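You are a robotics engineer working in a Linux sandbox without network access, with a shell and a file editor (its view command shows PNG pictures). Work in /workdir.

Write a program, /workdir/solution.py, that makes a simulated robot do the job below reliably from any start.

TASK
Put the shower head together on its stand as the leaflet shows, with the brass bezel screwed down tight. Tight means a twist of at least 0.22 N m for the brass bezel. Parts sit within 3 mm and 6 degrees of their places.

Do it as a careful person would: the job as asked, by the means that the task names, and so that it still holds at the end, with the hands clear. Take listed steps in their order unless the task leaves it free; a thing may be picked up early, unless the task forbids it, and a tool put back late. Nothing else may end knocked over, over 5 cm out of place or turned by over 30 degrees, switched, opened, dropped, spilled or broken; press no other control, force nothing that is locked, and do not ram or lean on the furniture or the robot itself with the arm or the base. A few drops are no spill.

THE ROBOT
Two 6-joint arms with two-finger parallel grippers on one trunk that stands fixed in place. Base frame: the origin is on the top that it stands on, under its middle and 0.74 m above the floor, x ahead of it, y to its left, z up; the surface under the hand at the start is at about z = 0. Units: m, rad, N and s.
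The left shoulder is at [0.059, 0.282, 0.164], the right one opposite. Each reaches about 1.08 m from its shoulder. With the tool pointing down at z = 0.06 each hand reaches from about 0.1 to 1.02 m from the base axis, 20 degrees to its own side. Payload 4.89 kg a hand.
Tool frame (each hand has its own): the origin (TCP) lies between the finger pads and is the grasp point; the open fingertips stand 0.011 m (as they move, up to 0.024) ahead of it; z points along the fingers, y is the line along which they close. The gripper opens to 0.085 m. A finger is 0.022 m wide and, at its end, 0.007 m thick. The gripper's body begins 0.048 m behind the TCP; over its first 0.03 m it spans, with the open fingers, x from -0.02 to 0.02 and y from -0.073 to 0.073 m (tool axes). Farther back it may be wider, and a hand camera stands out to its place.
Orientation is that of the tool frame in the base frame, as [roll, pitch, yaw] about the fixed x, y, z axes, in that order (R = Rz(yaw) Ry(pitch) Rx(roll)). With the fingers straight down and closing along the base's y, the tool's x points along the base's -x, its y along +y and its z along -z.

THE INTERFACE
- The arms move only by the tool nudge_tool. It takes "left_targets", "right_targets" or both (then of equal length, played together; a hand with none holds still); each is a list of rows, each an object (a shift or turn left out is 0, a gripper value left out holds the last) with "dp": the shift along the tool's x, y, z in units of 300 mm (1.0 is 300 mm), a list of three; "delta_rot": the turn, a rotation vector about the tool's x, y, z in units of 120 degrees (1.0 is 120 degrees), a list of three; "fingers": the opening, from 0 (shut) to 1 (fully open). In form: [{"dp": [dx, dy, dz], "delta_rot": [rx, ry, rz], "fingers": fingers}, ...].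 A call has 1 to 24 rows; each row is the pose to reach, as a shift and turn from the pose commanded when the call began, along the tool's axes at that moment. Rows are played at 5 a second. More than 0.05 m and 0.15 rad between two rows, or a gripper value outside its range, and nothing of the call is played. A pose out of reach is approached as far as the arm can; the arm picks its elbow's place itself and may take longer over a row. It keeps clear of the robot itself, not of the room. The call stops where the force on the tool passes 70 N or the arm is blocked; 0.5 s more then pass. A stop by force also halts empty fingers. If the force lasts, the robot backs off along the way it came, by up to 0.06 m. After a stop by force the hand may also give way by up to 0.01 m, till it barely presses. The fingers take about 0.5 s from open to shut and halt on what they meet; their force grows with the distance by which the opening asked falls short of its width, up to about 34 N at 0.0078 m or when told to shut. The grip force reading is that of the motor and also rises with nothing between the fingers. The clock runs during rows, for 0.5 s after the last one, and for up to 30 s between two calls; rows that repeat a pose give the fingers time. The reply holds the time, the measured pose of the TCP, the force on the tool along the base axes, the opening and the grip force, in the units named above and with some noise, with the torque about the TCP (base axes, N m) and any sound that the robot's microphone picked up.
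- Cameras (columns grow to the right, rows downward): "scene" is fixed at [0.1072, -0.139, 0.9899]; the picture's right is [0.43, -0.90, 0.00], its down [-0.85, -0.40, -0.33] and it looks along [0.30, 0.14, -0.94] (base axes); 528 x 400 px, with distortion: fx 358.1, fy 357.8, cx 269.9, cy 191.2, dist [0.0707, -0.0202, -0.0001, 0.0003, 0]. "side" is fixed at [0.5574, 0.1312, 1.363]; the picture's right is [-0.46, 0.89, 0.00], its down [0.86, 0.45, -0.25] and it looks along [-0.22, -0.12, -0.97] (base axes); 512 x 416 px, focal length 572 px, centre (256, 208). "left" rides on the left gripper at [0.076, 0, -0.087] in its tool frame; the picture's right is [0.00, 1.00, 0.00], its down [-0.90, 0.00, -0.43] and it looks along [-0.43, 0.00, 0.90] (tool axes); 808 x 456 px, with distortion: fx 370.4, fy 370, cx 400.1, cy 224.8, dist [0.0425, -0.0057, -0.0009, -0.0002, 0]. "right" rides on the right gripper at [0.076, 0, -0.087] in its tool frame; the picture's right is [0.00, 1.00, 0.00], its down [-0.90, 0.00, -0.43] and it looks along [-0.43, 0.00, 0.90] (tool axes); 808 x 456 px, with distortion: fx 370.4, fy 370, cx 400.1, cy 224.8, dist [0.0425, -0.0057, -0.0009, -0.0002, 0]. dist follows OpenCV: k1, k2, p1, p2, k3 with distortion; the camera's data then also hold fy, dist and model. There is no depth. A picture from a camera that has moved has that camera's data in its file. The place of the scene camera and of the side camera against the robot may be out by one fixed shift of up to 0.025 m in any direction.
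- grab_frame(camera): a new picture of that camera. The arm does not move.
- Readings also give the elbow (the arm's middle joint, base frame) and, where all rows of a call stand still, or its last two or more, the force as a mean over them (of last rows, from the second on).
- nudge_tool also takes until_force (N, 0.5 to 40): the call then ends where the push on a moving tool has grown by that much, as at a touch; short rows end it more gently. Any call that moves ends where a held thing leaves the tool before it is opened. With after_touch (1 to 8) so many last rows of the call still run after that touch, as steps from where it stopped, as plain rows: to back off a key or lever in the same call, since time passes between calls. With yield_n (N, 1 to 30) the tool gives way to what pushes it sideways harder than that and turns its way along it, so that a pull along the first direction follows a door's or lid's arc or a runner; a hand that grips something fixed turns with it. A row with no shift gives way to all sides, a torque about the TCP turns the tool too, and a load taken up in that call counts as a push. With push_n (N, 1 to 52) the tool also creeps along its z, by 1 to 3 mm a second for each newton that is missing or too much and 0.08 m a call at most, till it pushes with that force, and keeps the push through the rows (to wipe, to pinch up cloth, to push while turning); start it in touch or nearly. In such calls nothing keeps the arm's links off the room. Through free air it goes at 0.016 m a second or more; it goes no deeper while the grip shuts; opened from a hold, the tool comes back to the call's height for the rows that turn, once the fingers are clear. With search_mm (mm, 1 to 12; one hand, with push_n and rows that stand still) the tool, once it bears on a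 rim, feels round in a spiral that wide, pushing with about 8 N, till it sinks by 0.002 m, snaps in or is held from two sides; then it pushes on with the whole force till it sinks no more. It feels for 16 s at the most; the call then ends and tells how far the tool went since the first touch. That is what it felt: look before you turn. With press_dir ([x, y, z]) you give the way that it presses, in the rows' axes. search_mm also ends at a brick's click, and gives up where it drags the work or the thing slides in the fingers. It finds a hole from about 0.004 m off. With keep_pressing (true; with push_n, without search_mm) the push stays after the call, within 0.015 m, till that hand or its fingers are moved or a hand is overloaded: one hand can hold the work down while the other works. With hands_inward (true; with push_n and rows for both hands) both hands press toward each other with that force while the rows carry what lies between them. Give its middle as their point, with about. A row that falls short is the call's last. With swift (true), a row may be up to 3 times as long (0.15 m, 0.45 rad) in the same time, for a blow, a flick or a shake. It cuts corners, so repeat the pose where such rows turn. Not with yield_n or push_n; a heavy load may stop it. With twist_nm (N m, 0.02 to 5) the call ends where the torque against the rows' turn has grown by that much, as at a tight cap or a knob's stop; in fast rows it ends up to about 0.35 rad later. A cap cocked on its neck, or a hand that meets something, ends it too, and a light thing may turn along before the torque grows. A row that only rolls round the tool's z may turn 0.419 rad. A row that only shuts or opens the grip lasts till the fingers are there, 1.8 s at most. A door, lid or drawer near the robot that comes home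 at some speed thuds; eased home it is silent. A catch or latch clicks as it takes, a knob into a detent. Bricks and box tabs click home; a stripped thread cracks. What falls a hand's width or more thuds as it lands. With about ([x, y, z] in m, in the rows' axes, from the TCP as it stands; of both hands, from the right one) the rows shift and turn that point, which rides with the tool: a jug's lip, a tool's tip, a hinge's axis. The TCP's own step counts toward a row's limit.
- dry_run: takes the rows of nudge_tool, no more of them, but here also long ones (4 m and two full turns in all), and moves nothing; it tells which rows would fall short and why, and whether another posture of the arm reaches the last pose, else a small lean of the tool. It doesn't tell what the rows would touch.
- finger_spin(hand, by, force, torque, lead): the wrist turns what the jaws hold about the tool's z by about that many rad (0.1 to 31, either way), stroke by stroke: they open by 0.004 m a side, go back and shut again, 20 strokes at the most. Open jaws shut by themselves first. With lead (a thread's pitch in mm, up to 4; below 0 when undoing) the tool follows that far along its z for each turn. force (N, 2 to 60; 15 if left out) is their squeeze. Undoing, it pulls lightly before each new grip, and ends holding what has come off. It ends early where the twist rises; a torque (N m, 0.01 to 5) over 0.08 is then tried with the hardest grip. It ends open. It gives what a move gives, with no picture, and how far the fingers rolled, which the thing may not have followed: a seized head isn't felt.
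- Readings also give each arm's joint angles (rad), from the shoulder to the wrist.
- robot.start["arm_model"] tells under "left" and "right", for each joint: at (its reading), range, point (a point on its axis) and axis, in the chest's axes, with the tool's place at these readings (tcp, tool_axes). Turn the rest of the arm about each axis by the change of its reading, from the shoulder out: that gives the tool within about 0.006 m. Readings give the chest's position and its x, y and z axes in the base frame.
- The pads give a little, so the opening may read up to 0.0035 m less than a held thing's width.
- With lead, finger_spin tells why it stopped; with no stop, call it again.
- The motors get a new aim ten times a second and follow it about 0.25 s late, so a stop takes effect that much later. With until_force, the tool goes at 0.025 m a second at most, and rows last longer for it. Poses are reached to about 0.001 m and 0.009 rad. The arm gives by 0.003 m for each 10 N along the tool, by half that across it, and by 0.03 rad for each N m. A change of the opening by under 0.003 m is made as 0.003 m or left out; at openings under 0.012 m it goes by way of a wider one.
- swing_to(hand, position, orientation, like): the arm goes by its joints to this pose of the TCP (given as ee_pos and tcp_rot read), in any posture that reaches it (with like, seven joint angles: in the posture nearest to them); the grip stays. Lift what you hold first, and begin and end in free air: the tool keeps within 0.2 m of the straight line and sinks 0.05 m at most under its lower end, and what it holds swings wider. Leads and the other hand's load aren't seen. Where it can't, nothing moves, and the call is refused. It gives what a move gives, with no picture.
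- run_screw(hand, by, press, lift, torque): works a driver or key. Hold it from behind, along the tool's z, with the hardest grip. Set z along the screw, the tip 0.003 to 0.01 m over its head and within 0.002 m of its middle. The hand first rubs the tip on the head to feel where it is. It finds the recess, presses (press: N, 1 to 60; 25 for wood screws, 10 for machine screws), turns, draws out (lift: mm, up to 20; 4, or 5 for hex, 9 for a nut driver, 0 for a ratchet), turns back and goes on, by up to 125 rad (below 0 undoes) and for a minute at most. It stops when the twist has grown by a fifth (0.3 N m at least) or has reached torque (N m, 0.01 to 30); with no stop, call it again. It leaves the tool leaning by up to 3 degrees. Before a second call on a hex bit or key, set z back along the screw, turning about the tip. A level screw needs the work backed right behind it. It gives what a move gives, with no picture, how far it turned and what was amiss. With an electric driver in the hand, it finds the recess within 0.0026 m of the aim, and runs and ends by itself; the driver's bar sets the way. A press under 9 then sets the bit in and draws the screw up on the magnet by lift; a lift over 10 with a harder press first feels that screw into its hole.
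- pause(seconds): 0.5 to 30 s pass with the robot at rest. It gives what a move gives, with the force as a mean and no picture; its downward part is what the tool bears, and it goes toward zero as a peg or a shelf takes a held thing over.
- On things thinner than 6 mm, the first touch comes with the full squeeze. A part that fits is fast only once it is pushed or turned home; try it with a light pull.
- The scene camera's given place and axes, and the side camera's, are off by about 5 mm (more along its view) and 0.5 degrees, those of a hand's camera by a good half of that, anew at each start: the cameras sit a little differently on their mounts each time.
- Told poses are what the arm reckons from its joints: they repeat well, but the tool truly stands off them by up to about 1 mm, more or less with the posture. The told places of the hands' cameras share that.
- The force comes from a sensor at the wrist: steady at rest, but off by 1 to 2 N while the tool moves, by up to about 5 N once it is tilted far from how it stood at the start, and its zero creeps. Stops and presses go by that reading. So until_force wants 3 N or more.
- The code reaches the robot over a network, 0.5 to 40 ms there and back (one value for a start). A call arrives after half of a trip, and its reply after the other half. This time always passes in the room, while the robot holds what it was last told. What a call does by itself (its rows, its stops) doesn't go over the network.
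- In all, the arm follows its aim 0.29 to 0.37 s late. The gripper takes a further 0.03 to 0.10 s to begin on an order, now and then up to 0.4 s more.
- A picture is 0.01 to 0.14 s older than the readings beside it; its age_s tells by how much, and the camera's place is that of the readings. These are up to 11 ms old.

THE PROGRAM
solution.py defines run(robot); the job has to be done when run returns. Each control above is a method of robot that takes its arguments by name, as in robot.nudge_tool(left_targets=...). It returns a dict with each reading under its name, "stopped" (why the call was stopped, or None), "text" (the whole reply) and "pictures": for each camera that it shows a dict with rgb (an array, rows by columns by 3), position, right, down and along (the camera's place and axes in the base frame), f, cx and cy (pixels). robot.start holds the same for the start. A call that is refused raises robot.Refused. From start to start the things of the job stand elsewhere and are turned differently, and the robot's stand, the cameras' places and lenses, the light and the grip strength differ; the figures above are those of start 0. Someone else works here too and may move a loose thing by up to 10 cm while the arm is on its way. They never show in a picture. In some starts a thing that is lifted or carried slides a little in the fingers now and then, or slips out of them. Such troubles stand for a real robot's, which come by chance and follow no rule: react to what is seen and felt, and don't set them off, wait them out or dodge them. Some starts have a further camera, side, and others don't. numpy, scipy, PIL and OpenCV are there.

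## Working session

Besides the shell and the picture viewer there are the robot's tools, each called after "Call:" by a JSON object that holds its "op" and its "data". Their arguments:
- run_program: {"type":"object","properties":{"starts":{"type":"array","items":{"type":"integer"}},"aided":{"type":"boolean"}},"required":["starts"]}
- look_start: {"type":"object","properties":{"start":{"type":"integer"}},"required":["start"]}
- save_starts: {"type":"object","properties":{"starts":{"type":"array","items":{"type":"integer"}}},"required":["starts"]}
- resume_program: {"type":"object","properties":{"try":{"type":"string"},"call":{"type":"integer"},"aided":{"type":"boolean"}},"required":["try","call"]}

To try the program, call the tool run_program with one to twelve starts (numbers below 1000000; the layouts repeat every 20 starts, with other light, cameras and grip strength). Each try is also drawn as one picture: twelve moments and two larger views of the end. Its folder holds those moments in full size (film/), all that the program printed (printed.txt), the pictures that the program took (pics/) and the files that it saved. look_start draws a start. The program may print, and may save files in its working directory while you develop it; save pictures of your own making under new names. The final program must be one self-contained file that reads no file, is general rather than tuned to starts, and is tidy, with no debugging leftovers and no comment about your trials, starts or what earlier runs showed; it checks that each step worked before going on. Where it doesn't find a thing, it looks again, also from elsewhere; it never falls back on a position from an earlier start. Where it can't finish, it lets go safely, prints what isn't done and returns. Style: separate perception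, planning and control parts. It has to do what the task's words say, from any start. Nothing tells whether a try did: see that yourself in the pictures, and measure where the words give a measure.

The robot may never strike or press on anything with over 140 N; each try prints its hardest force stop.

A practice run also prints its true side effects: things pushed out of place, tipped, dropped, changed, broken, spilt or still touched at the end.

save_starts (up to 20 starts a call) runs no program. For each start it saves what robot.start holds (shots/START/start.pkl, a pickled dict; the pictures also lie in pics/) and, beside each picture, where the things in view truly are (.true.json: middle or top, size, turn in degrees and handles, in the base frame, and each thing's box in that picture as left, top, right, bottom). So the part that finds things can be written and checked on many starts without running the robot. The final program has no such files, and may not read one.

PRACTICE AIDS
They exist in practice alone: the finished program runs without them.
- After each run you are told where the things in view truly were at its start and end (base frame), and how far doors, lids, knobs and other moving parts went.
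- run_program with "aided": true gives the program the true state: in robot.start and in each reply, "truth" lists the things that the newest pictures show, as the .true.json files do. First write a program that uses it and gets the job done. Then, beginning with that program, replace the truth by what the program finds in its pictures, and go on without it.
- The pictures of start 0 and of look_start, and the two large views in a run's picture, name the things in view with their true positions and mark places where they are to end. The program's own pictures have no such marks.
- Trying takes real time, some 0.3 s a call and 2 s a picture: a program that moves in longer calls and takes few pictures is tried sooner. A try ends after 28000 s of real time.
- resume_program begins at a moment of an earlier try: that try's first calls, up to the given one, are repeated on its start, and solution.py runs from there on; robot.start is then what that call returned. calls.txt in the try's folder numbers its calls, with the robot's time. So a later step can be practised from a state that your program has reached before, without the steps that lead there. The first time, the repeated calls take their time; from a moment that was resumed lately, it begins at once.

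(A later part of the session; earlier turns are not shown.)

Call:
{"op": "run_program", "data": {"starts": [132,133,134,135,136,137,138,139,140,141,142,143], "aided": true}}

```text
start 132: the program ran to its end; ended at 1 s after 1 calls; force stops 0; side effects: none; picture: runs/061_start132/film.png
truly, at the start (base frame, m): filter screen middle [0.189, 0.088, 0.019], turned 78.0 degrees; swirl insert middle [0.379, 0.022, 0.018], turned 63.0 degrees; nozzle plate middle [0.38, -0.119, 0.018], turned 29.0 degrees; sealing ring middle [0.215, -0.29, 0.021], turned -90.0 degrees; brass bezel middle [0.225, -0.21, 0.018], turned -74.0 degrees; shower head leaflet middle [0.554, -0.05, 0.133], turned -85.0 degrees
truly, at the end (base frame, m): filter screen middle [0.189, 0.088, 0.019], turned 78.0 degrees; swirl insert middle [0.379, 0.022, 0.018], turned 63.0 degrees; nozzle plate middle [0.38, -0.119, 0.018], turned 29.0 degrees; sealing ring middle [0.215, -0.29, 0.021], turned -90.0 degrees; brass bezel middle [0.225, -0.21, 0.018], turned -74.0 degrees; shower head leaflet middle [0.554, -0.05, 0.133], turned -85.0 degrees

start 133: the program ran to its end; ended at 1 s after 1 calls; force stops 0; side effects: none; picture: runs/061_start133/film.png
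truly, at the start (base frame, m): filter screen middle [0.158, 0.046, 0.019], turned -179.0 degrees; swirl insert middle [0.402, -0.205, 0.018], turned -76.0 degrees; nozzle plate middle [0.356, -0.081, 0.018], turned 27.0 degrees; sealing ring middle [0.215, -0.29, 0.021], turned -90.0 degrees; brass bezel middle [0.31, -0.298, 0.018], turned -19.0 degrees; shower head leaflet middle [0.557, -0.188, 0.133], turned -85.0 degrees; shower head board middle [0.27, -0.085, 0.011], turned -90.0 degrees; shower head shell middle [0.235, -0.085, 0.062], turned -90.0 degrees
truly, at the end (base frame, m): filter screen middle [0.158, 0.046, 0.019], turned -179.0 degrees; swirl insert middle [0.402, -0.205, 0.018], turned -76.0 degrees; nozzle plate middle [0.356, -0.081, 0.018], turned 27.0 degrees; sealing ring middle [0.215, -0.29, 0.021], turned -90.0 degrees; brass bezel middle [0.31, -0.298, 0.018], turned -19.0 degrees; shower head leaflet middle [0.557, -0.188, 0.133], turned -85.0 degrees

start 134: the program ran to its end; ended at 1 s after 1 calls; force stops 0; side effects: none; picture: runs/061_start134/film.png
truly, at the start (base frame, m): filter screen middle [0.294, 0.207, 0.019], turned -3.0 degrees; swirl insert middle [0.481, 0.095, 0.018], turned 138.0 degrees; nozzle plate middle [0.473, 0.284, 0.018], turned -63.0 degrees; sealing ring middle [0.315, -0.14, 0.021], turned -90.0 degrees; brass bezel middle [0.404, -0.138, 0.018], turned 132.0 degrees; shower head leaflet middle [0.672, 0.152, 0.133], turned -91.0 degrees; shower head board middle [0.37, 0.065, 0.011], turned -90.0 degrees; shower head shell middle [0.335, 0.065, 0.062], turned -90.0 degrees
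truly, at the end (base frame, m): filter screen middle [0.294, 0.207, 0.019], turned -3.0 degrees; swirl insert middle [0.481, 0.095, 0.018], turned 138.0 degrees; nozzle plate middle [0.473, 0.284, 0.018], turned -63.0 degrees; sealing ring middle [0.315, -0.14, 0.021], turned -90.0 degrees; brass bezel middle [0.404, -0.138, 0.018], turned 132.0 degrees; shower head leaflet middle [0.672, 0.152, 0.133], turned -91.0 degrees; shower head board middle [0.37, 0.065, 0.011], turned -90.0 degrees; shower head shell middle [0.335, 0.065, 0.062], turned -90.0 degrees

start 135: the program ran to its end; ended at 1 s after 1 calls; force stops 0; side effects: none; picture: runs/061_start135/film.png
truly, at the start (base frame, m): filter screen middle [0.263, 0.18, 0.019], turned -141.0 degrees; swirl insert middle [0.445, 0.189, 0.018], turned 3.0 degrees; nozzle plate middle [0.407, -0.019, 0.018], turned 156.0 degrees; sealing ring middle [0.265, -0.14, 0.021], turned -90.0 degrees; brass bezel middle [0.426, -0.139, 0.018], turned 79.0 degrees; shower head leaflet middle [0.603, 0.037, 0.133], turned -86.0 degrees
truly, at the end (base frame, m): filter screen middle [0.263, 0.18, 0.019], turned -141.0 degrees; swirl insert middle [0.445, 0.189, 0.018], turned 3.0 degrees; nozzle plate middle [0.407, -0.019, 0.018], turned 156.0 degrees; sealing ring middle [0.265, -0.14, 0.021], turned -90.0 degrees; brass bezel middle [0.426, -0.139, 0.018], turned 79.0 degrees; shower head leaflet middle [0.603, 0.037, 0.133], turned -86.0 degrees

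start 136: the program ran to its end; ended at 1 s after 1 calls; force stops 0; side effects: none; picture: runs/061_start136/film.png
truly, at the start (base frame, m): filter screen middle [0.395, 0.246, 0.019], turned -73.0 degrees; swirl insert middle [0.446, 0.099, 0.018], turned -73.0 degrees; nozzle plate middle [0.338, 0.135, 0.018], turned -11.0 degrees; sealing ring middle [0.315, -0.19, 0.021], turned -90.0 degrees; brass bezel middle [0.492, -0.028, 0.018], turned -48.0 degrees; shower head leaflet middle [0.674, 0.079, 0.133], turned -91.0 degrees; shower head shell middle [0.335, 0.015, 0.062], turned -90.0 degrees; shower head board middle [0.37, 0.015, 0.011], turned -90.0 degrees
truly, at the end (base frame, m): filter screen middle [0.395, 0.246, 0.019], turned -73.0 degrees; swirl insert middle [0.446, 0.099, 0.018], turned -73.0 degrees; nozzle plate middle [0.338, 0.135, 0.018], turned -11.0 degrees; sealing ring middle [0.315, -0.19, 0.021], turned -90.0 degrees; brass bezel middle [0.492, -0.028, 0.018], turned -48.0 degrees; shower head leaflet middle [0.674, 0.079, 0.133], turned -91.0 degrees; shower head shell middle [0.335, 0.015, 0.062], turned -90.0 degrees; shower head board middle [0.37, 0.015, 0.011], turned -90.0 degrees

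start 137: the program ran to its end; ended at 1 s after 1 calls; force stops 0; side effects: none; picture: runs/061_start137/film.png
truly, at the start (base frame, m): filter screen middle [0.233, 0.171, 0.019], turned 115.0 degrees; swirl insert middle [0.361, 0.111, 0.018], turned 131.0 degrees; nozzle plate middle [0.485, 0.072, 0.018], turned 178.0 degrees; sealing ring middle [0.315, -0.24, 0.021], turned -90.0 degrees; brass bezel middle [0.495, -0.069, 0.018], turned 176.0 degrees; shower head leaflet middle [0.656, -0.072, 0.133], turned -94.0 degrees
truly, at the end (base frame, m): filter screen middle [0.233, 0.171, 0.019], turned 115.0 degrees; swirl insert middle [0.361, 0.111, 0.018], turned 131.0 degrees; nozzle plate middle [0.485, 0.072, 0.018], turned 178.0 degrees; sealing ring middle [0.315, -0.24, 0.021], turned -90.0 degrees; brass bezel middle [0.495, -0.069, 0.018], turned 176.0 degrees; shower head leaflet middle [0.656, -0.072, 0.133], turned -94.0 degrees

start 138: the program ran to its end; ended at 2 s after 1 calls; force stops 0; side effects: none; picture: runs/061_start138/film.png
truly, at the start (base frame, m): filter screen middle [0.306, 0.357, 0.015], turned -168.0 degrees; swirl insert middle [0.506, -0.098, 0.018], turned 59.0 degrees; nozzle plate middle [0.474, 0.164, 0.018], turned 69.0 degrees; sealing ring middle [0.315, -0.14, 0.021], turned -90.0 degrees; brass bezel middle [0.493, 0.006, 0.018], turned 74.0 degrees; shower head leaflet middle [0.669, 0.087, 0.133], turned -88.0 degrees; shower head board middle [0.37, 0.065, 0.011], turned -90.0 degrees; shower head shell middle [0.335, 0.065, 0.062], turned -90.0 degrees
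truly, at the end (base frame, m): filter screen middle [0.306, 0.357, 0.015], turned -168.0 degrees; swirl insert middle [0.506, -0.098, 0.018], turned 59.0 degrees; nozzle plate middle [0.474, 0.164, 0.018], turned 69.0 degrees; sealing ring middle [0.315, -0.14, 0.021], turned -90.0 degrees; brass bezel middle [0.493, 0.006, 0.018], turned 74.0 degrees; shower head leaflet middle [0.669, 0.087, 0.133], turned -88.0 degrees; shower head board middle [0.37, 0.065, 0.011], turned -90.0 degrees; shower head shell middle [0.335, 0.065, 0.062], turned -90.0 degrees

start 139: the program ran to its end; ended at 1 s after 1 calls; force stops 0; side effects: none; picture: runs/061_start139/film.png
truly, at the start (base frame, m): filter screen middle [0.281, 0.192, 0.019], turned -38.0 degrees; swirl insert middle [0.315, 0.103, 0.018], turned -142.0 degrees; nozzle plate middle [0.407, -0.034, 0.018], turned -105.0 degrees; sealing ring middle [0.265, -0.24, 0.021], turned -90.0 degrees; brass bezel middle [0.392, -0.179, 0.018], turned -164.0 degrees; shower head leaflet middle [0.609, -0.125, 0.133], turned -89.0 degrees; shower head board middle [0.32, -0.035, 0.011], turned -90.0 degrees; shower head shell middle [0.285, -0.035, 0.062], turned -90.0 degrees
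truly, at the end (base frame, m): filter screen middle [0.281, 0.192, 0.019], turned -38.0 degrees; swirl insert middle [0.315, 0.103, 0.018], turned -142.0 degrees; nozzle plate middle [0.407, -0.034, 0.018], turned -105.0 degrees; sealing ring middle [0.265, -0.24, 0.021], turned -90.0 degrees; brass bezel middle [0.392, -0.179, 0.018], turned -164.0 degrees; shower head leaflet middle [0.609, -0.125, 0.133], turned -89.0 degrees; shower head board middle [0.32, -0.035, 0.011], turned -90.0 degrees; shower head shell middle [0.285, -0.035, 0.062], turned -90.0 degrees

start 140: the program ran to its end; ended at 1 s after 1 calls; force stops 0; side effects: none; picture: runs/061_start140/film.png
truly, at the start (base frame, m): filter screen middle [0.386, 0.235, 0.019], turned 125.0 degrees; swirl insert middle [0.469, 0.013, 0.018], turned -111.0 degrees; nozzle plate middle [0.386, 0.151, 0.018], turned 136.0 degrees; sealing ring middle [0.315, -0.24, 0.021], turned -90.0 degrees; brass bezel middle [0.459, -0.13, 0.018], turned -89.0 degrees; shower head leaflet middle [0.657, -0.076, 0.133], turned -95.0 degrees; shower head shell middle [0.335, -0.035, 0.062], turned -90.0 degrees; shower head board middle [0.37, -0.035, 0.011], turned -90.0 degrees
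truly, at the end (base frame, m): filter screen middle [0.386, 0.235, 0.019], turned 125.0 degrees; swirl insert middle [0.469, 0.013, 0.018], turned -111.0 degrees; nozzle plate middle [0.386, 0.151, 0.018], turned 136.0 degrees; sealing ring middle [0.315, -0.24, 0.021], turned -90.0 degrees; brass bezel middle [0.459, -0.13, 0.018], turned -89.0 degrees; shower head leaflet middle [0.657, -0.076, 0.133], turned -95.0 degrees; shower head shell middle [0.335, -0.035, 0.062], turned -90.0 degrees; shower head board middle [0.37, -0.035, 0.011], turned -90.0 degrees

start 141: the program ran to its end; ended at 1 s after 1 calls; force stops 0; side effects: none; picture: runs/061_start141/film.png
truly, at the start (base frame, m): filter screen middle [0.222, 0.153, 0.019], turned 153.0 degrees; swirl insert middle [0.474, -0.098, 0.018], turned 103.0 degrees; nozzle plate middle [0.499, 0.096, 0.018], turned -142.0 degrees; sealing ring middle [0.315, -0.19, 0.021], turned -90.0 degrees; brass bezel middle [0.483, -0.192, 0.018], turned 136.0 degrees; shower head leaflet middle [0.668, 0.014, 0.133], turned -92.0 degrees
truly, at the end (base frame, m): filter screen middle [0.222, 0.153, 0.019], turned 153.0 degrees; swirl insert middle [0.474, -0.098, 0.018], turned 103.0 degrees; nozzle plate middle [0.499, 0.096, 0.018], turned -142.0 degrees; sealing ring middle [0.315, -0.19, 0.021], turned -90.0 degrees; brass bezel middle [0.483, -0.192, 0.018], turned 136.0 degrees; shower head leaflet middle [0.668, 0.014, 0.133], turned -92.0 degrees

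start 142: the program ran to its end; ended at 1 s after 1 calls; force stops 0; side effects: none; picture: runs/061_start142/film.png
truly, at the start (base frame, m): filter screen middle [0.273, 0.098, 0.019], turned -88.0 degrees; swirl insert middle [0.376, -0.158, 0.018], turned 45.0 degrees; nozzle plate middle [0.493, -0.002, 0.018], turned 51.0 degrees; sealing ring middle [0.315, -0.24, 0.021], turned -90.0 degrees; brass bezel middle [0.44, -0.25, 0.018], turned -90.0 degrees; shower head leaflet middle [0.657, -0.055, 0.133], turned -87.0 degrees; shower head shell middle [0.335, -0.035, 0.062], turned -90.0 degrees; shower head board middle [0.37, -0.035, 0.011], turned -90.0 degrees
truly, at the end (base frame, m): filter screen middle [0.273, 0.098, 0.019], turned -88.0 degrees; swirl insert middle [0.376, -0.158, 0.018], turned 45.0 degrees; nozzle plate middle [0.493, -0.002, 0.018], turned 51.0 degrees; sealing ring middle [0.315, -0.24, 0.021], turned -90.0 degrees; brass bezel middle [0.44, -0.25, 0.018], turned -90.0 degrees; shower head leaflet middle [0.657, -0.055, 0.133], turned -87.0 degrees

start 143: the program ran to its end; ended at 1 s after 1 calls; force stops 0; side effects: none; picture: runs/061_start143/film.png
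truly, at the start (base frame, m): filter screen middle [0.177, 0.182, 0.019], turned 45.0 degrees; swirl insert middle [0.436, -0.001, 0.018], turned 161.0 degrees; nozzle plate middle [0.395, 0.173, 0.018], turned -61.0 degrees; sealing ring middle [0.265, -0.19, 0.021], turned -90.0 degrees; brass bezel middle [0.372, -0.132, 0.018], turned 155.0 degrees; shower head leaflet middle [0.621, -0.026, 0.133], turned -89.0 degrees
truly, at the end (base frame, m): filter screen middle [0.177, 0.182, 0.019], turned 45.0 degrees; swirl insert middle [0.436, -0.001, 0.018], turned 161.0 degrees; nozzle plate middle [0.395, 0.173, 0.018], turned -61.0 degrees; sealing ring middle [0.265, -0.19, 0.021], turned -90.0 degrees; brass bezel middle [0.372, -0.132, 0.018], turned 155.0 degrees; shower head leaflet middle [0.621, -0.026, 0.133], turned -89.0 degrees
```

```bash
cd /workdir; ls; ls dev; cat dev/build.sh; cat dev/x13.py; wc -l src/*
```

```text
dev
pics
runs
shots
solution.py
src
start0
build.sh
c1.py
c2.py
drop.py
e1.py
e10.py
e11.py
e12.py
e13.py
e14.py
e15.py
e16.py
e17.py
e2.py
e3.py
e4.py
e5.py
e6.py
e7.py
e8.py
e9.py
ev.sh
geo.py
lg.sh
lib0.py
lib1.py
mont.py
pk.py
shim.py
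show.py
t.py
t1.py
t10.py
t11.py
t12.py
t13.py
t14.py
t15.py
t16.py
t17.py
t18.py
t2.py
t3.py
t4.py
t5.py
t6.py
t7.py
t8.py
t9.py
tw.py
var.sh
x1.py
x10.py
x11.py
x12.py
x13.py
x2.py
x3.py
x4.py
x5.py
x6.py
x7.py
x8.py
x9.py
#!/bin/bash
cd /workdir; cat src/[a-d]_*.py > solution.py
for x in "$@"; do cat dev/$x.py >> solution.py; done
python3 -c "import ast;ast.parse(open('solution.py').read())" && wc -l solution.py

class Blown(Exception): pass
def run(robot):
    import time, traceback, sys
    np.set_printoptions(precision=2, suppress=True, linewidth=220)
    job = Job(robot); t0 = time.time(); log = []; state = {}
    def T(k): return next((t for t in job.hand.readings.get('truth') or [] if t['name'][:4] == k), None)
    play = Hand.play
    def checked(self, rows, **options):
        stopped = play(self, rows, **options); ring, bez = T('seal'), T('bras')
        if 'tag' in state and ring and bez:
            log.append('%s h%.1f b%s w%.1f T%.2f F%s dt%.1f' % (state['tag'], np.degrees(self.yaw), bez['yaw'], self.opening * 1e3, self.twist, self.read('wrist_force'), self.readings['clock'] - state.get('clock', 0))); state['clock'] = self.readings['clock']
            if abs(ring['centre'][2] - 0.104) > 0.0015 or np.linalg.norm(np.subtract(ring['centre'], bez['centre'])[:2]) > 0.0035 or 'stops so far' in self.readings['text']:
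                print('EVT EVENT', state['tag'], ring['centre'], ring['tilt'], bez['centre'], [l for l in self.readings['text'].split('\n') if 'stops so far' in l]); print('\n'.join(log[-6:])); raise Blown
        return stopped
    Hand.play = checked; screw = Job.screw_down
    def screwing(self, z):
        state['tag'] = 'first'; print('EVT ring', T('seal')); screw(self, z); raise StopIteration
    Job.screw_down = screwing
    try:
        try:
            job.begin(); del job.left_to_do[:2]
            while job.left_to_do: job.fit(job.left_to_do[0]); job.left_to_do.pop(0)
        except StopIteration: pass
        H = job.hand; rng = np.random.default_rng(int(abs(H.stand[0] * 1e8)) % 100000); tight = T('bras')['yaw']
        print('EVT begin', T('seal'), tight, 'real %.0f' % (time.time() - t0))
        def regrip(yaw, tip, squeeze):
            pose = over(H.stand, tip + tip_ahead(0.059), yaw); H.move(pose); H.move(pose); H.grip(0.059 - squeeze)
        def behind(): return (T('bras')['yaw'] - tight + 60) % 360 - 60
        for i in range(60):
            if time.time() - t0 > LIMIT: break
            name = list(WAYS)[rng.integers(len(WAYS))]; state['tag'] = 'undo'
            regrip(np.radians(rng.uniform(-110, -88)), 0.111, 0.008); H.roll(-0.4, step=0.1); H.roll(-3.0); H.grip(0.069)
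            if behind() < 100: print('EVT stuck', behind()); continue
            state['tag'] = name + '-free'; regrip(H.yaw + rng.uniform(-0.2, 0.2), 0.1125, WAYS[name][0])
            H.roll(np.radians(behind() - 16 - rng.uniform(0, 7)), push_n=4); state['tag'] = name; n = len(log)
            WAYS[name][1](H); state['tag'] = name + '-open'; H.grip(0.069)
            print('CYC', i, name, 'end %+.0f' % behind(), ' '.join(l.split()[3] + l.split()[4] for l in log[n:-1]), T('seal')['centre'], T('seal')['yaw'], 'real %.0f' % (time.time() - t0), flush=True)
    except Blown: pass
    except Exception: traceback.print_exc(file=sys.stdout)
    print('\n' * 3000)
def _steps(H):
    felt = 0
    for _ in range(16):
        H.roll(np.radians(3 if H.twist > 0.13 else 7), step=0.031); felt += H.twist > 0.33
        if felt == 2: break
def _quick(H):
    for _ in range(8):
        H.roll(np.radians(4), step=0.07)
        if H.twist > 0.11: break
    H.roll(np.radians(9), step=0.16)
def _gentle(H):
    for _ in range(16):
        H.roll(np.radians(1.2 if H.twist > 0.1 else 4), step=0.031)
        if H.twist > 0.26: break
WAYS = {'steps': (0.004, _steps), 'quick': (0.004, _quick), 'gentle': (0.004, _gentle), 'hard': (0.008, _quick)}
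LIMIT = 3000
  108 src/a_head.py
  382 src/b_perception.py
  234 src/c_planning.py
  534 src/d_control.py
 1258 total
```

```bash
cd /workdir; cat src/a_head.py; cat src/c_planning.py
```

```text
"""Assemble the shower head on its stand: filter, swirl insert, nozzle plate, ring, bezel.

The file has four parts: the geometry of the things, perception (edge models fitted to
pictures of the hand cameras), planning (which hand, which attitude, which way) and control.
Units are m, rad, N and N m; places are in the base frame.
"""
from dataclasses import dataclass

import cv2
import numpy as np
from scipy.ndimage import maximum_filter
from scipy.optimize import least_squares
from scipy.spatial.transform import Rotation

# ======================================================================================
# Geometry
# ======================================================================================

MM = 0.001
UP = np.array([0.0, 0.0, 1.0])
FINGERS_DOWN = np.diag([-1.0, 1.0, -1.0])
MAT_Z, PLATE_TOP, RIM_TOP, HEAD_TOP = 10 * MM, 27.5 * MM, 114 * MM, 127 * MM
PLATE_HALF, HEAD_RADIUS = 70 * MM, 31 * MM
HOLDER_SEAT, BOSS_TOP, BOSS_RADIUS = 9 * MM, 11 * MM, 23.5 * MM     # the ring lies round the holder's boss
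THREAD_PITCH, TIGHT_Z = 2 * MM, 106 * MM                            # the bezel's foot, when it is home


@dataclass(frozen=True)
class Shape:
    """A round thing, in mm above the middle of its foot."""
    name: str
    circles: tuple            # edges: (radius, height, offset to the outline of a round wall)
    solids: tuple             # tubes: (inner radius, outer radius, bottom, top)
    square: tuple = None      # a square edge: (half its side, height)
    channels: tuple = (1.0, 1.0, 1.0)   # weights of L, a and b in which its edges show

    @property
    def radius(self):
        return max(solid[1] for solid in self.solids) * MM

    @property
    def height(self):
        return max(solid[3] for solid in self.solids) * MM

    def upside_down(self, *circles):
        """The same thing turned over, with the edges that it shows then."""
        top = self.height / MM
        return Shape(self.name, circles, tuple((inner, outer, top - b, top - a) for inner, outer, a, b in self.solids))


STAND = Shape('stand', ((24.1, 21.6, 0), (30.2, 89.4, 0), (25.6, 104.1, 0)),
              ((0, 12, 23, 62), (0, 20, 62, 75), (22.4, 30, 80, 91), (23, 25.6, 91, 104)), (70, 16.1))
STAND_FOOT = Shape('foot of the stand', STAND.circles[:1], STAND.solids + ((0, 30, 91, 117),), STAND.square)
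FILTER = Shape('filter screen', ((22, 3.8, 0), (19.2, 4, 0), (6.2, 15.8, 0)),
               ((0, 22, 0, 4), (0, 6.1, 4, 17)))
SWIRL = Shape('swirl insert', ((22, 1.7, 0), (10, 15.4, 0), (6.6, 14.8, 0)),
              ((6.5, 22, 0, 2), (6.5, 10, 2, 16)))
NOZZLE = Shape('nozzle plate', ((25.8, 6.1, 0), (21, 14.1, 0), (21.2, 6.6, 0)),
               ((0, 25.5, 3, 6.5), (0, 21, 6.5, 15)))
RING = Shape('sealing ring', ((28.15, 2.2, 1.7), (28.15, 2.2, -1.7)), ((26.3, 29.7, 0, 3.8),),
             channels=(0.0, 1.0, 0.0))
HOLDER = Shape('holder of the ring', ((23.5, 11, 0),), ((0, 28, 0, 9), (0, 23.5, 9, 11)))
BEZEL = Shape('brass bezel', ((29.8, 12, 0), (28.2, 15, 0), (21.7, 14.9, 0)),
              ((26, 30, 0, 13), (21.8, 28.1, 12, 15)))
UNDERSIDE = {FILTER: FILTER.upside_down((22, 17, 0), (22, 13, 0)),
             SWIRL: SWIRL.upside_down((22, 16, 0), (6.6, 16, 0)),
             NOZZLE: NOZZLE.upside_down((25.6, 12, 0), (22, 15, 0), (11, 15, 0)),
             BEZEL: BEZEL.upside_down((30, 15, 0), (27.6, 15, 0), (21.8, 3, 0))}


def turn(vector):
    return Rotation.from_rotvec(vector).as_matrix()


def unit(vectors):
    return vectors / np.maximum(np.linalg.norm(vectors, axis=-1, keepdims=True), 1e-12)


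def tilt_of(axis):
    """The level rotation vector that takes the vertical to this axis."""
    pivot = np.cross(UP, axis)[:2]
    return unit(pivot) * np.arctan2(np.linalg.norm(pivot), axis[2])


def pose_at(place, tilt=(0.0, 0.0), yaw=0.0):
    """A thing's pose: the middle of its foot, its tilt and its yaw, as six numbers."""
    return np.array([*place, *tilt, yaw], float)


def axes_of(poses):
    """The rotation matrix of one pose, or those of many."""
    return turn(poses[..., 3:] * [1, 1, 0]) @ turn(poses[..., 3:] * UP)


def placed(points, poses):
    """Points of a thing in the base frame, for one pose or many."""
    return points @ np.swapaxes(axes_of(poses), -1, -2) + poses[..., None, :3]


def tip_ahead(opening):
    """How far the fingertips stand ahead of the TCP; they swing on a link."""
    return np.sqrt(0.0575 ** 2 - (opening / 2 - 0.0055) ** 2) - 0.033


def box_corners(xs, ys, zs):
    return np.array([(x, y, z) for x in xs for y in ys for z in zs])


# ======================================================================================
# Planning
# ======================================================================================

FULLY_OPEN = 0.085
TRAVEL_Z = 0.18          # the TCP passes over everything on the mat at this height
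LOOK_BACK = 0.048        # the last look at a part is taken from this far above its grip
RING_LEAN = np.radians(35)
CAMERA_PLACE = np.array([0.076, 0.0, -0.087])     # in the tool frame


@dataclass(frozen=True)
class Part:
    shape: Shape
    width: float          # the opening of a good grip
    grip_height: float    # of the fingertips above the part's foot
    seat_z: float = 0.0           # of the foot, when the part has been put on
    release_z: float = 0.0        # it is let go only with its foot lower than this
    leeway: float = 1.8 * MM      # by how much it may be found above its seat


PARTS = (Part(FILTER, 0.0121, 7 * MM, 0.0960, 0.0978),
         Part(SWIRL, 0.0201, 9.5 * MM, 0.0997, 0.1015),
         Part(NOZZLE, 0.0420, 7.5 * MM, 0.1110, 0.1128),
         Part(RING, 0.0053, 0.0, 0.1020, 0.130, leeway=3 * MM),
         Part(BEZEL, 0.0590, 5.5 * MM, 0.1120, 0.1165, leeway=2.5 * MM))
OVERTURNED = {shape: Part(UNDERSIDE[shape], width, grip_height) for shape, width, grip_height in (
    (FILTER, 0.044, 11 * MM), (SWIRL, 0.044, 10 * MM), (NOZZLE, 0.051, 6 * MM), (BEZEL, 0.059, 5.5 * MM))}


def attitude(yaw=0.0, tilt=(0.0, 0.0)):
    return axes_of(pose_at((0, 0, 0), tilt, yaw)) @ FINGERS_DOWN


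def yaw_and_tilt(axes):
    tilt = tilt_of(-axes[:, 2])
    level = turn([*-tilt, 0]) @ axes @ FINGERS_DOWN
    return np.arctan2(level[1, 0], level[0, 0]), tilt


def between(start, end, step, turn_step=0.14):
    """Tool poses on the straight way from start to end; the yaw never passes the wrist's stop."""
    (yaw0, tilt0), (yaw1, tilt1) = yaw_and_tilt(start[1]), yaw_and_tilt(end[1])
    shift, swing = end[0] - start[0], abs(yaw1 - yaw0) + np.linalg.norm(tilt1 - tilt0)
    count = max(1, int(np.ceil(max(np.linalg.norm(shift) / step, swing / turn_step))))
    return [(start[0] + k * shift, attitude(yaw0 + k * (yaw1 - yaw0), tilt0 + k * (tilt1 - tilt0)))
            for k in np.arange(1, count + 1) / count]


def raised(tool, by):
    return tool[0] + by * UP, tool[1]


def backed(tool, by):
    return tool[0] - by * tool[1][:, 2], tool[1]


def at_travel_height(tool):
    return raised(tool, max(TRAVEL_Z - tool[0][2], 0.0))


def over(place, z, yaw):
    """The tool upright above this place, with the TCP at this height."""
    return np.array([*place[:2], z]), attitude(yaw)


@dataclass(frozen=True)
class Hold:
    """How a part sits in a hand: its foot and its axis in the tool frame."""
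    foot: np.ndarray
    axis: np.ndarray

    @classmethod
    def of(cls, pose, tool):
        tcp, axes = tool
        return cls((pose[:3] - tcp) @ axes, axes_of(pose)[:, 2] @ axes)

    def pose(self, tool):
        """Where the part is when the tool stands so."""
        tcp, axes = tool
        return pose_at(tcp + axes @ self.foot, tilt_of(axes @ self.axis))

    def tool(self, pose, yaw):
        """Where the tool has to stand for the part to have this pose."""
        axes = attitude(yaw, pose[3:5]) @ turn([*tilt_of(-self.axis), 0]).T
        return pose[:3] - axes @ self.foot, axes


@dataclass(frozen=True)
class Grasp:
    """A way to take a part: from above, or leaning over the edge of the ring's holder."""
    yaw: float
    opening: float
    side: int = 0         # for the ring: toward which end of the tool's y its gripped wall lies
    leaning: bool = False

    def tool(self, part, pose):
        """Where the tool stands when it grips the part that has this pose."""
        if self.leaning:
            return leaning_hold(self.side, 2 * MM, self.opening).tool(pose, self.yaw)
        foot = np.array([0, -self.side * 27 * MM, tip_ahead(part.width) + part.grip_height])
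        return Hold(foot, -UP).tool(pose, self.yaw)


def leaning_hold(side, height, opening):
    """The hand leans out over a round thing, its inner pad's edge at the boss's radius and this height."""
    up = np.array([0, -side * np.sin(RING_LEAN), -np.cos(RING_LEAN)])
    out = np.array([0, side * np.cos(RING_LEAN), -np.sin(RING_LEAN)])
    edge = np.array([0, -side * opening / 2, tip_ahead(opening)])
    return Hold(edge - BOSS_RADIUS * out - height * up, up)


def hand_hull(opening):
    """Points on the surface of the fingers, the gripper and its camera, in the tool frame."""
    inner, tip = opening / 2, tip_ahead(opening)
    boxes = [((-0.011, 0.011), (inner, inner + 0.007), (tip, tip - 0.02)),
             ((-0.014, 0.014), (inner, inner + 0.018), (tip - 0.02, tip - 0.035)),
             ((-0.02, 0.02), (0, min(inner + 0.036, 0.073)), (tip - 0.035, -0.048)),
             ((-0.02, 0.02), (0, 0.073), (-0.048, -0.078)),
             ((-0.06, 0.045), (0, 0.045), (-0.078, -0.2)),
             ((0.045, 0.1), (0, 0.04), (-0.072, -0.115))]
    half = np.vstack([box_corners(*(np.linspace(a, b, 2 + int(abs(b - a) / 0.011)) for a, b in box))
                      for box in boxes])
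    return np.vstack([half, half * [1, -1, 1]])


@dataclass
class Layout:
    """What is known of the table: the mat's limits, the stand, the loose things, the ring's holder."""
    x_limits: tuple
    y_limits: tuple
    stand: np.ndarray
    loose: dict
    holder: np.ndarray = None

    def past_plate(self, points):
        """How far these points lie outside the stand's foot plate, seen from above."""
        return np.abs(((points - self.stand[:3]) @ axes_of(self.stand))[..., :2]).max(-1) - PLATE_HALF

    def resting(self, points):
        """These points, set down on the table, the mat or the stand's foot plate."""
        x, y = points[..., 0], points[..., 1]
        on_mat = (np.clip(x, *self.x_limits) == x) & (np.clip(y, *self.y_limits) == y)
        return np.stack([x, y, np.where(self.past_plate(points) < 0, PLATE_TOP, MAT_Z * on_mat)], -1)

    def on_holder(self, ring):
        """Whether the ring lies level at the height of its holder's seat."""
        return abs(ring[2] - MAT_Z - HOLDER_SEAT) < 3.5 * MM and np.linalg.norm(ring[3:5]) < 0.07

    def clearance(self, tool, opening, target):
        """The least distance from the hand to the stand, the leaflet and the things but the target."""
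        points = tool[0] + hand_hull(opening) @ tool[1].T
        x, z = points[:, 0], points[:, 2]

        def beside(distance, top):
            return np.maximum(distance, z - top).min()

        def off_axis(pose):
            return np.linalg.norm(points[:, :2] - pose[:2], axis=1)

        things = {**self.loose, HOLDER: self.holder}
        gaps = [beside(self.past_plate(points), PLATE_TOP),
                beside(off_axis(self.stand) - HEAD_RADIUS, HEAD_TOP),
                beside(0.5 * (self.x_limits[1] + 0.03 + 0.36 * z - x), 0.27)]
        gaps += [beside(off_axis(pose) - shape.radius, pose[2] + shape.height)
                 for shape, pose in things.items() if shape not in target and pose is not None]
        return min(gaps)

    def sides_for(self, place):
        """The hands, the one on this place's side of the stand first."""
        return ('left', 'right') if place[1] > self.stand[1] / 2 else ('right', 'left')

    def way_out(self, shape, pose):
        """The shift that takes a thing out from under the stand's head."""
        away = (pose[:3] - self.stand[:3]) * [1, 1, 0]
        return unit(away) * max(shape.radius + HEAD_RADIUS + 0.004 - np.linalg.norm(away), 0.0)


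def grasps_for(layout, part, pose):
    """The ways to take the part: the ring with a leaning hand on its holder, else by its upper half."""
    yaws = np.radians(np.arange(-135, 136, 15))
    if part.shape is not RING:
        return [Grasp(yaw, part.width + 0.012) for yaw in yaws]
    if layout.on_holder(pose):
        return [Grasp(yaw, 0.009, side, leaning=True) for yaw in yaws for side in (1, -1)]
    return [Grasp(yaw, 0.012, side) for yaw in yaws for side in (1, -1)
            if side * attitude(yaw, pose[3:5])[2, 1] > -0.05]


def ranked_grasps(layout, part, pose, doubt=0.0):
    """The grasps that may keep the hand off everything, if the pose is out by doubt at most.

    The roomiest and plainest with a clear view come first.
    """
    options, outline = [], placed(edges_of(part.shape, UP)[0], pose)
    for grasp in grasps_for(layout, part, pose):
        grip = grasp.tool(part, pose)
        target = (RING, HOLDER) if grasp.leaning else (part.shape,)
        room = min(layout.clearance(backed(grip, 3 * MM * abs(grasp.side)), grasp.opening, target) + doubt,
                   layout.clearance(raised(grip, LOOK_BACK), FULLY_OPEN, target))
        if room > 0:
            eye = grip[0] + LOOK_BACK * UP + grip[1] @ CAMERA_PLACE
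            unseen = hidden(outline, eye, STAND, layout.stand).mean()
            options.append((min(room, 0.012) - 0.001 * abs(grasp.yaw) + 0.3 * grip[0][2] - 0.03 * unseen, grasp))
    return [grasp for _, grasp in sorted(options, key=lambda option: -option[0])]


def carry_way(grip, hold, stand, place_yaw):
    """The tool's poses from above the part, by its grip, to its place on the stand."""
    put = hold.tool(pose_at((*stand[:2], 0.105)), place_yaw)
    return [at_travel_height(grip), grip, at_travel_height(grip), at_travel_height(put), put]


def handover_poses(stand, side, shape):
    """A part on its side in the air, as the giving hand on this side and as the other hand see it."""
    sign = 1 if side == 'left' else -1
    middle = np.array([stand[0], stand[1] - np.copysign(0.12, stand[1]), 0.3])
    half = np.array([0, sign * shape.height / 2, 0])
    return pose_at(middle - half, (-sign * np.pi / 2, 0)), pose_at(middle + half, (sign * np.pi / 2, 0))


def survey_poses(side):
    """Places with the whole mat in the camera's view. The first is out of the other hand's way."""
    sign = 1 if side == 'left' else -1
    return [(np.array([x, sign * y, z]), attitude(tilt=(0, 0.11)))
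            for x, y, z in ((0.275, 0.33, 0.52), (0.3, 0.2, 0.45), (0.33, 0.42, 0.55))]


def lookouts(layout):
    """Further places from which to look for a thing, which between them see round the stand."""
    x, y = np.mean(layout.x_limits), np.mean(layout.y_limits)
    return [over((x + dx, y + dy), 0.3, 0.0) for dy in (0.13, -0.13, 0.36, -0.36) for dx in (-0.08, 0.04)]
```

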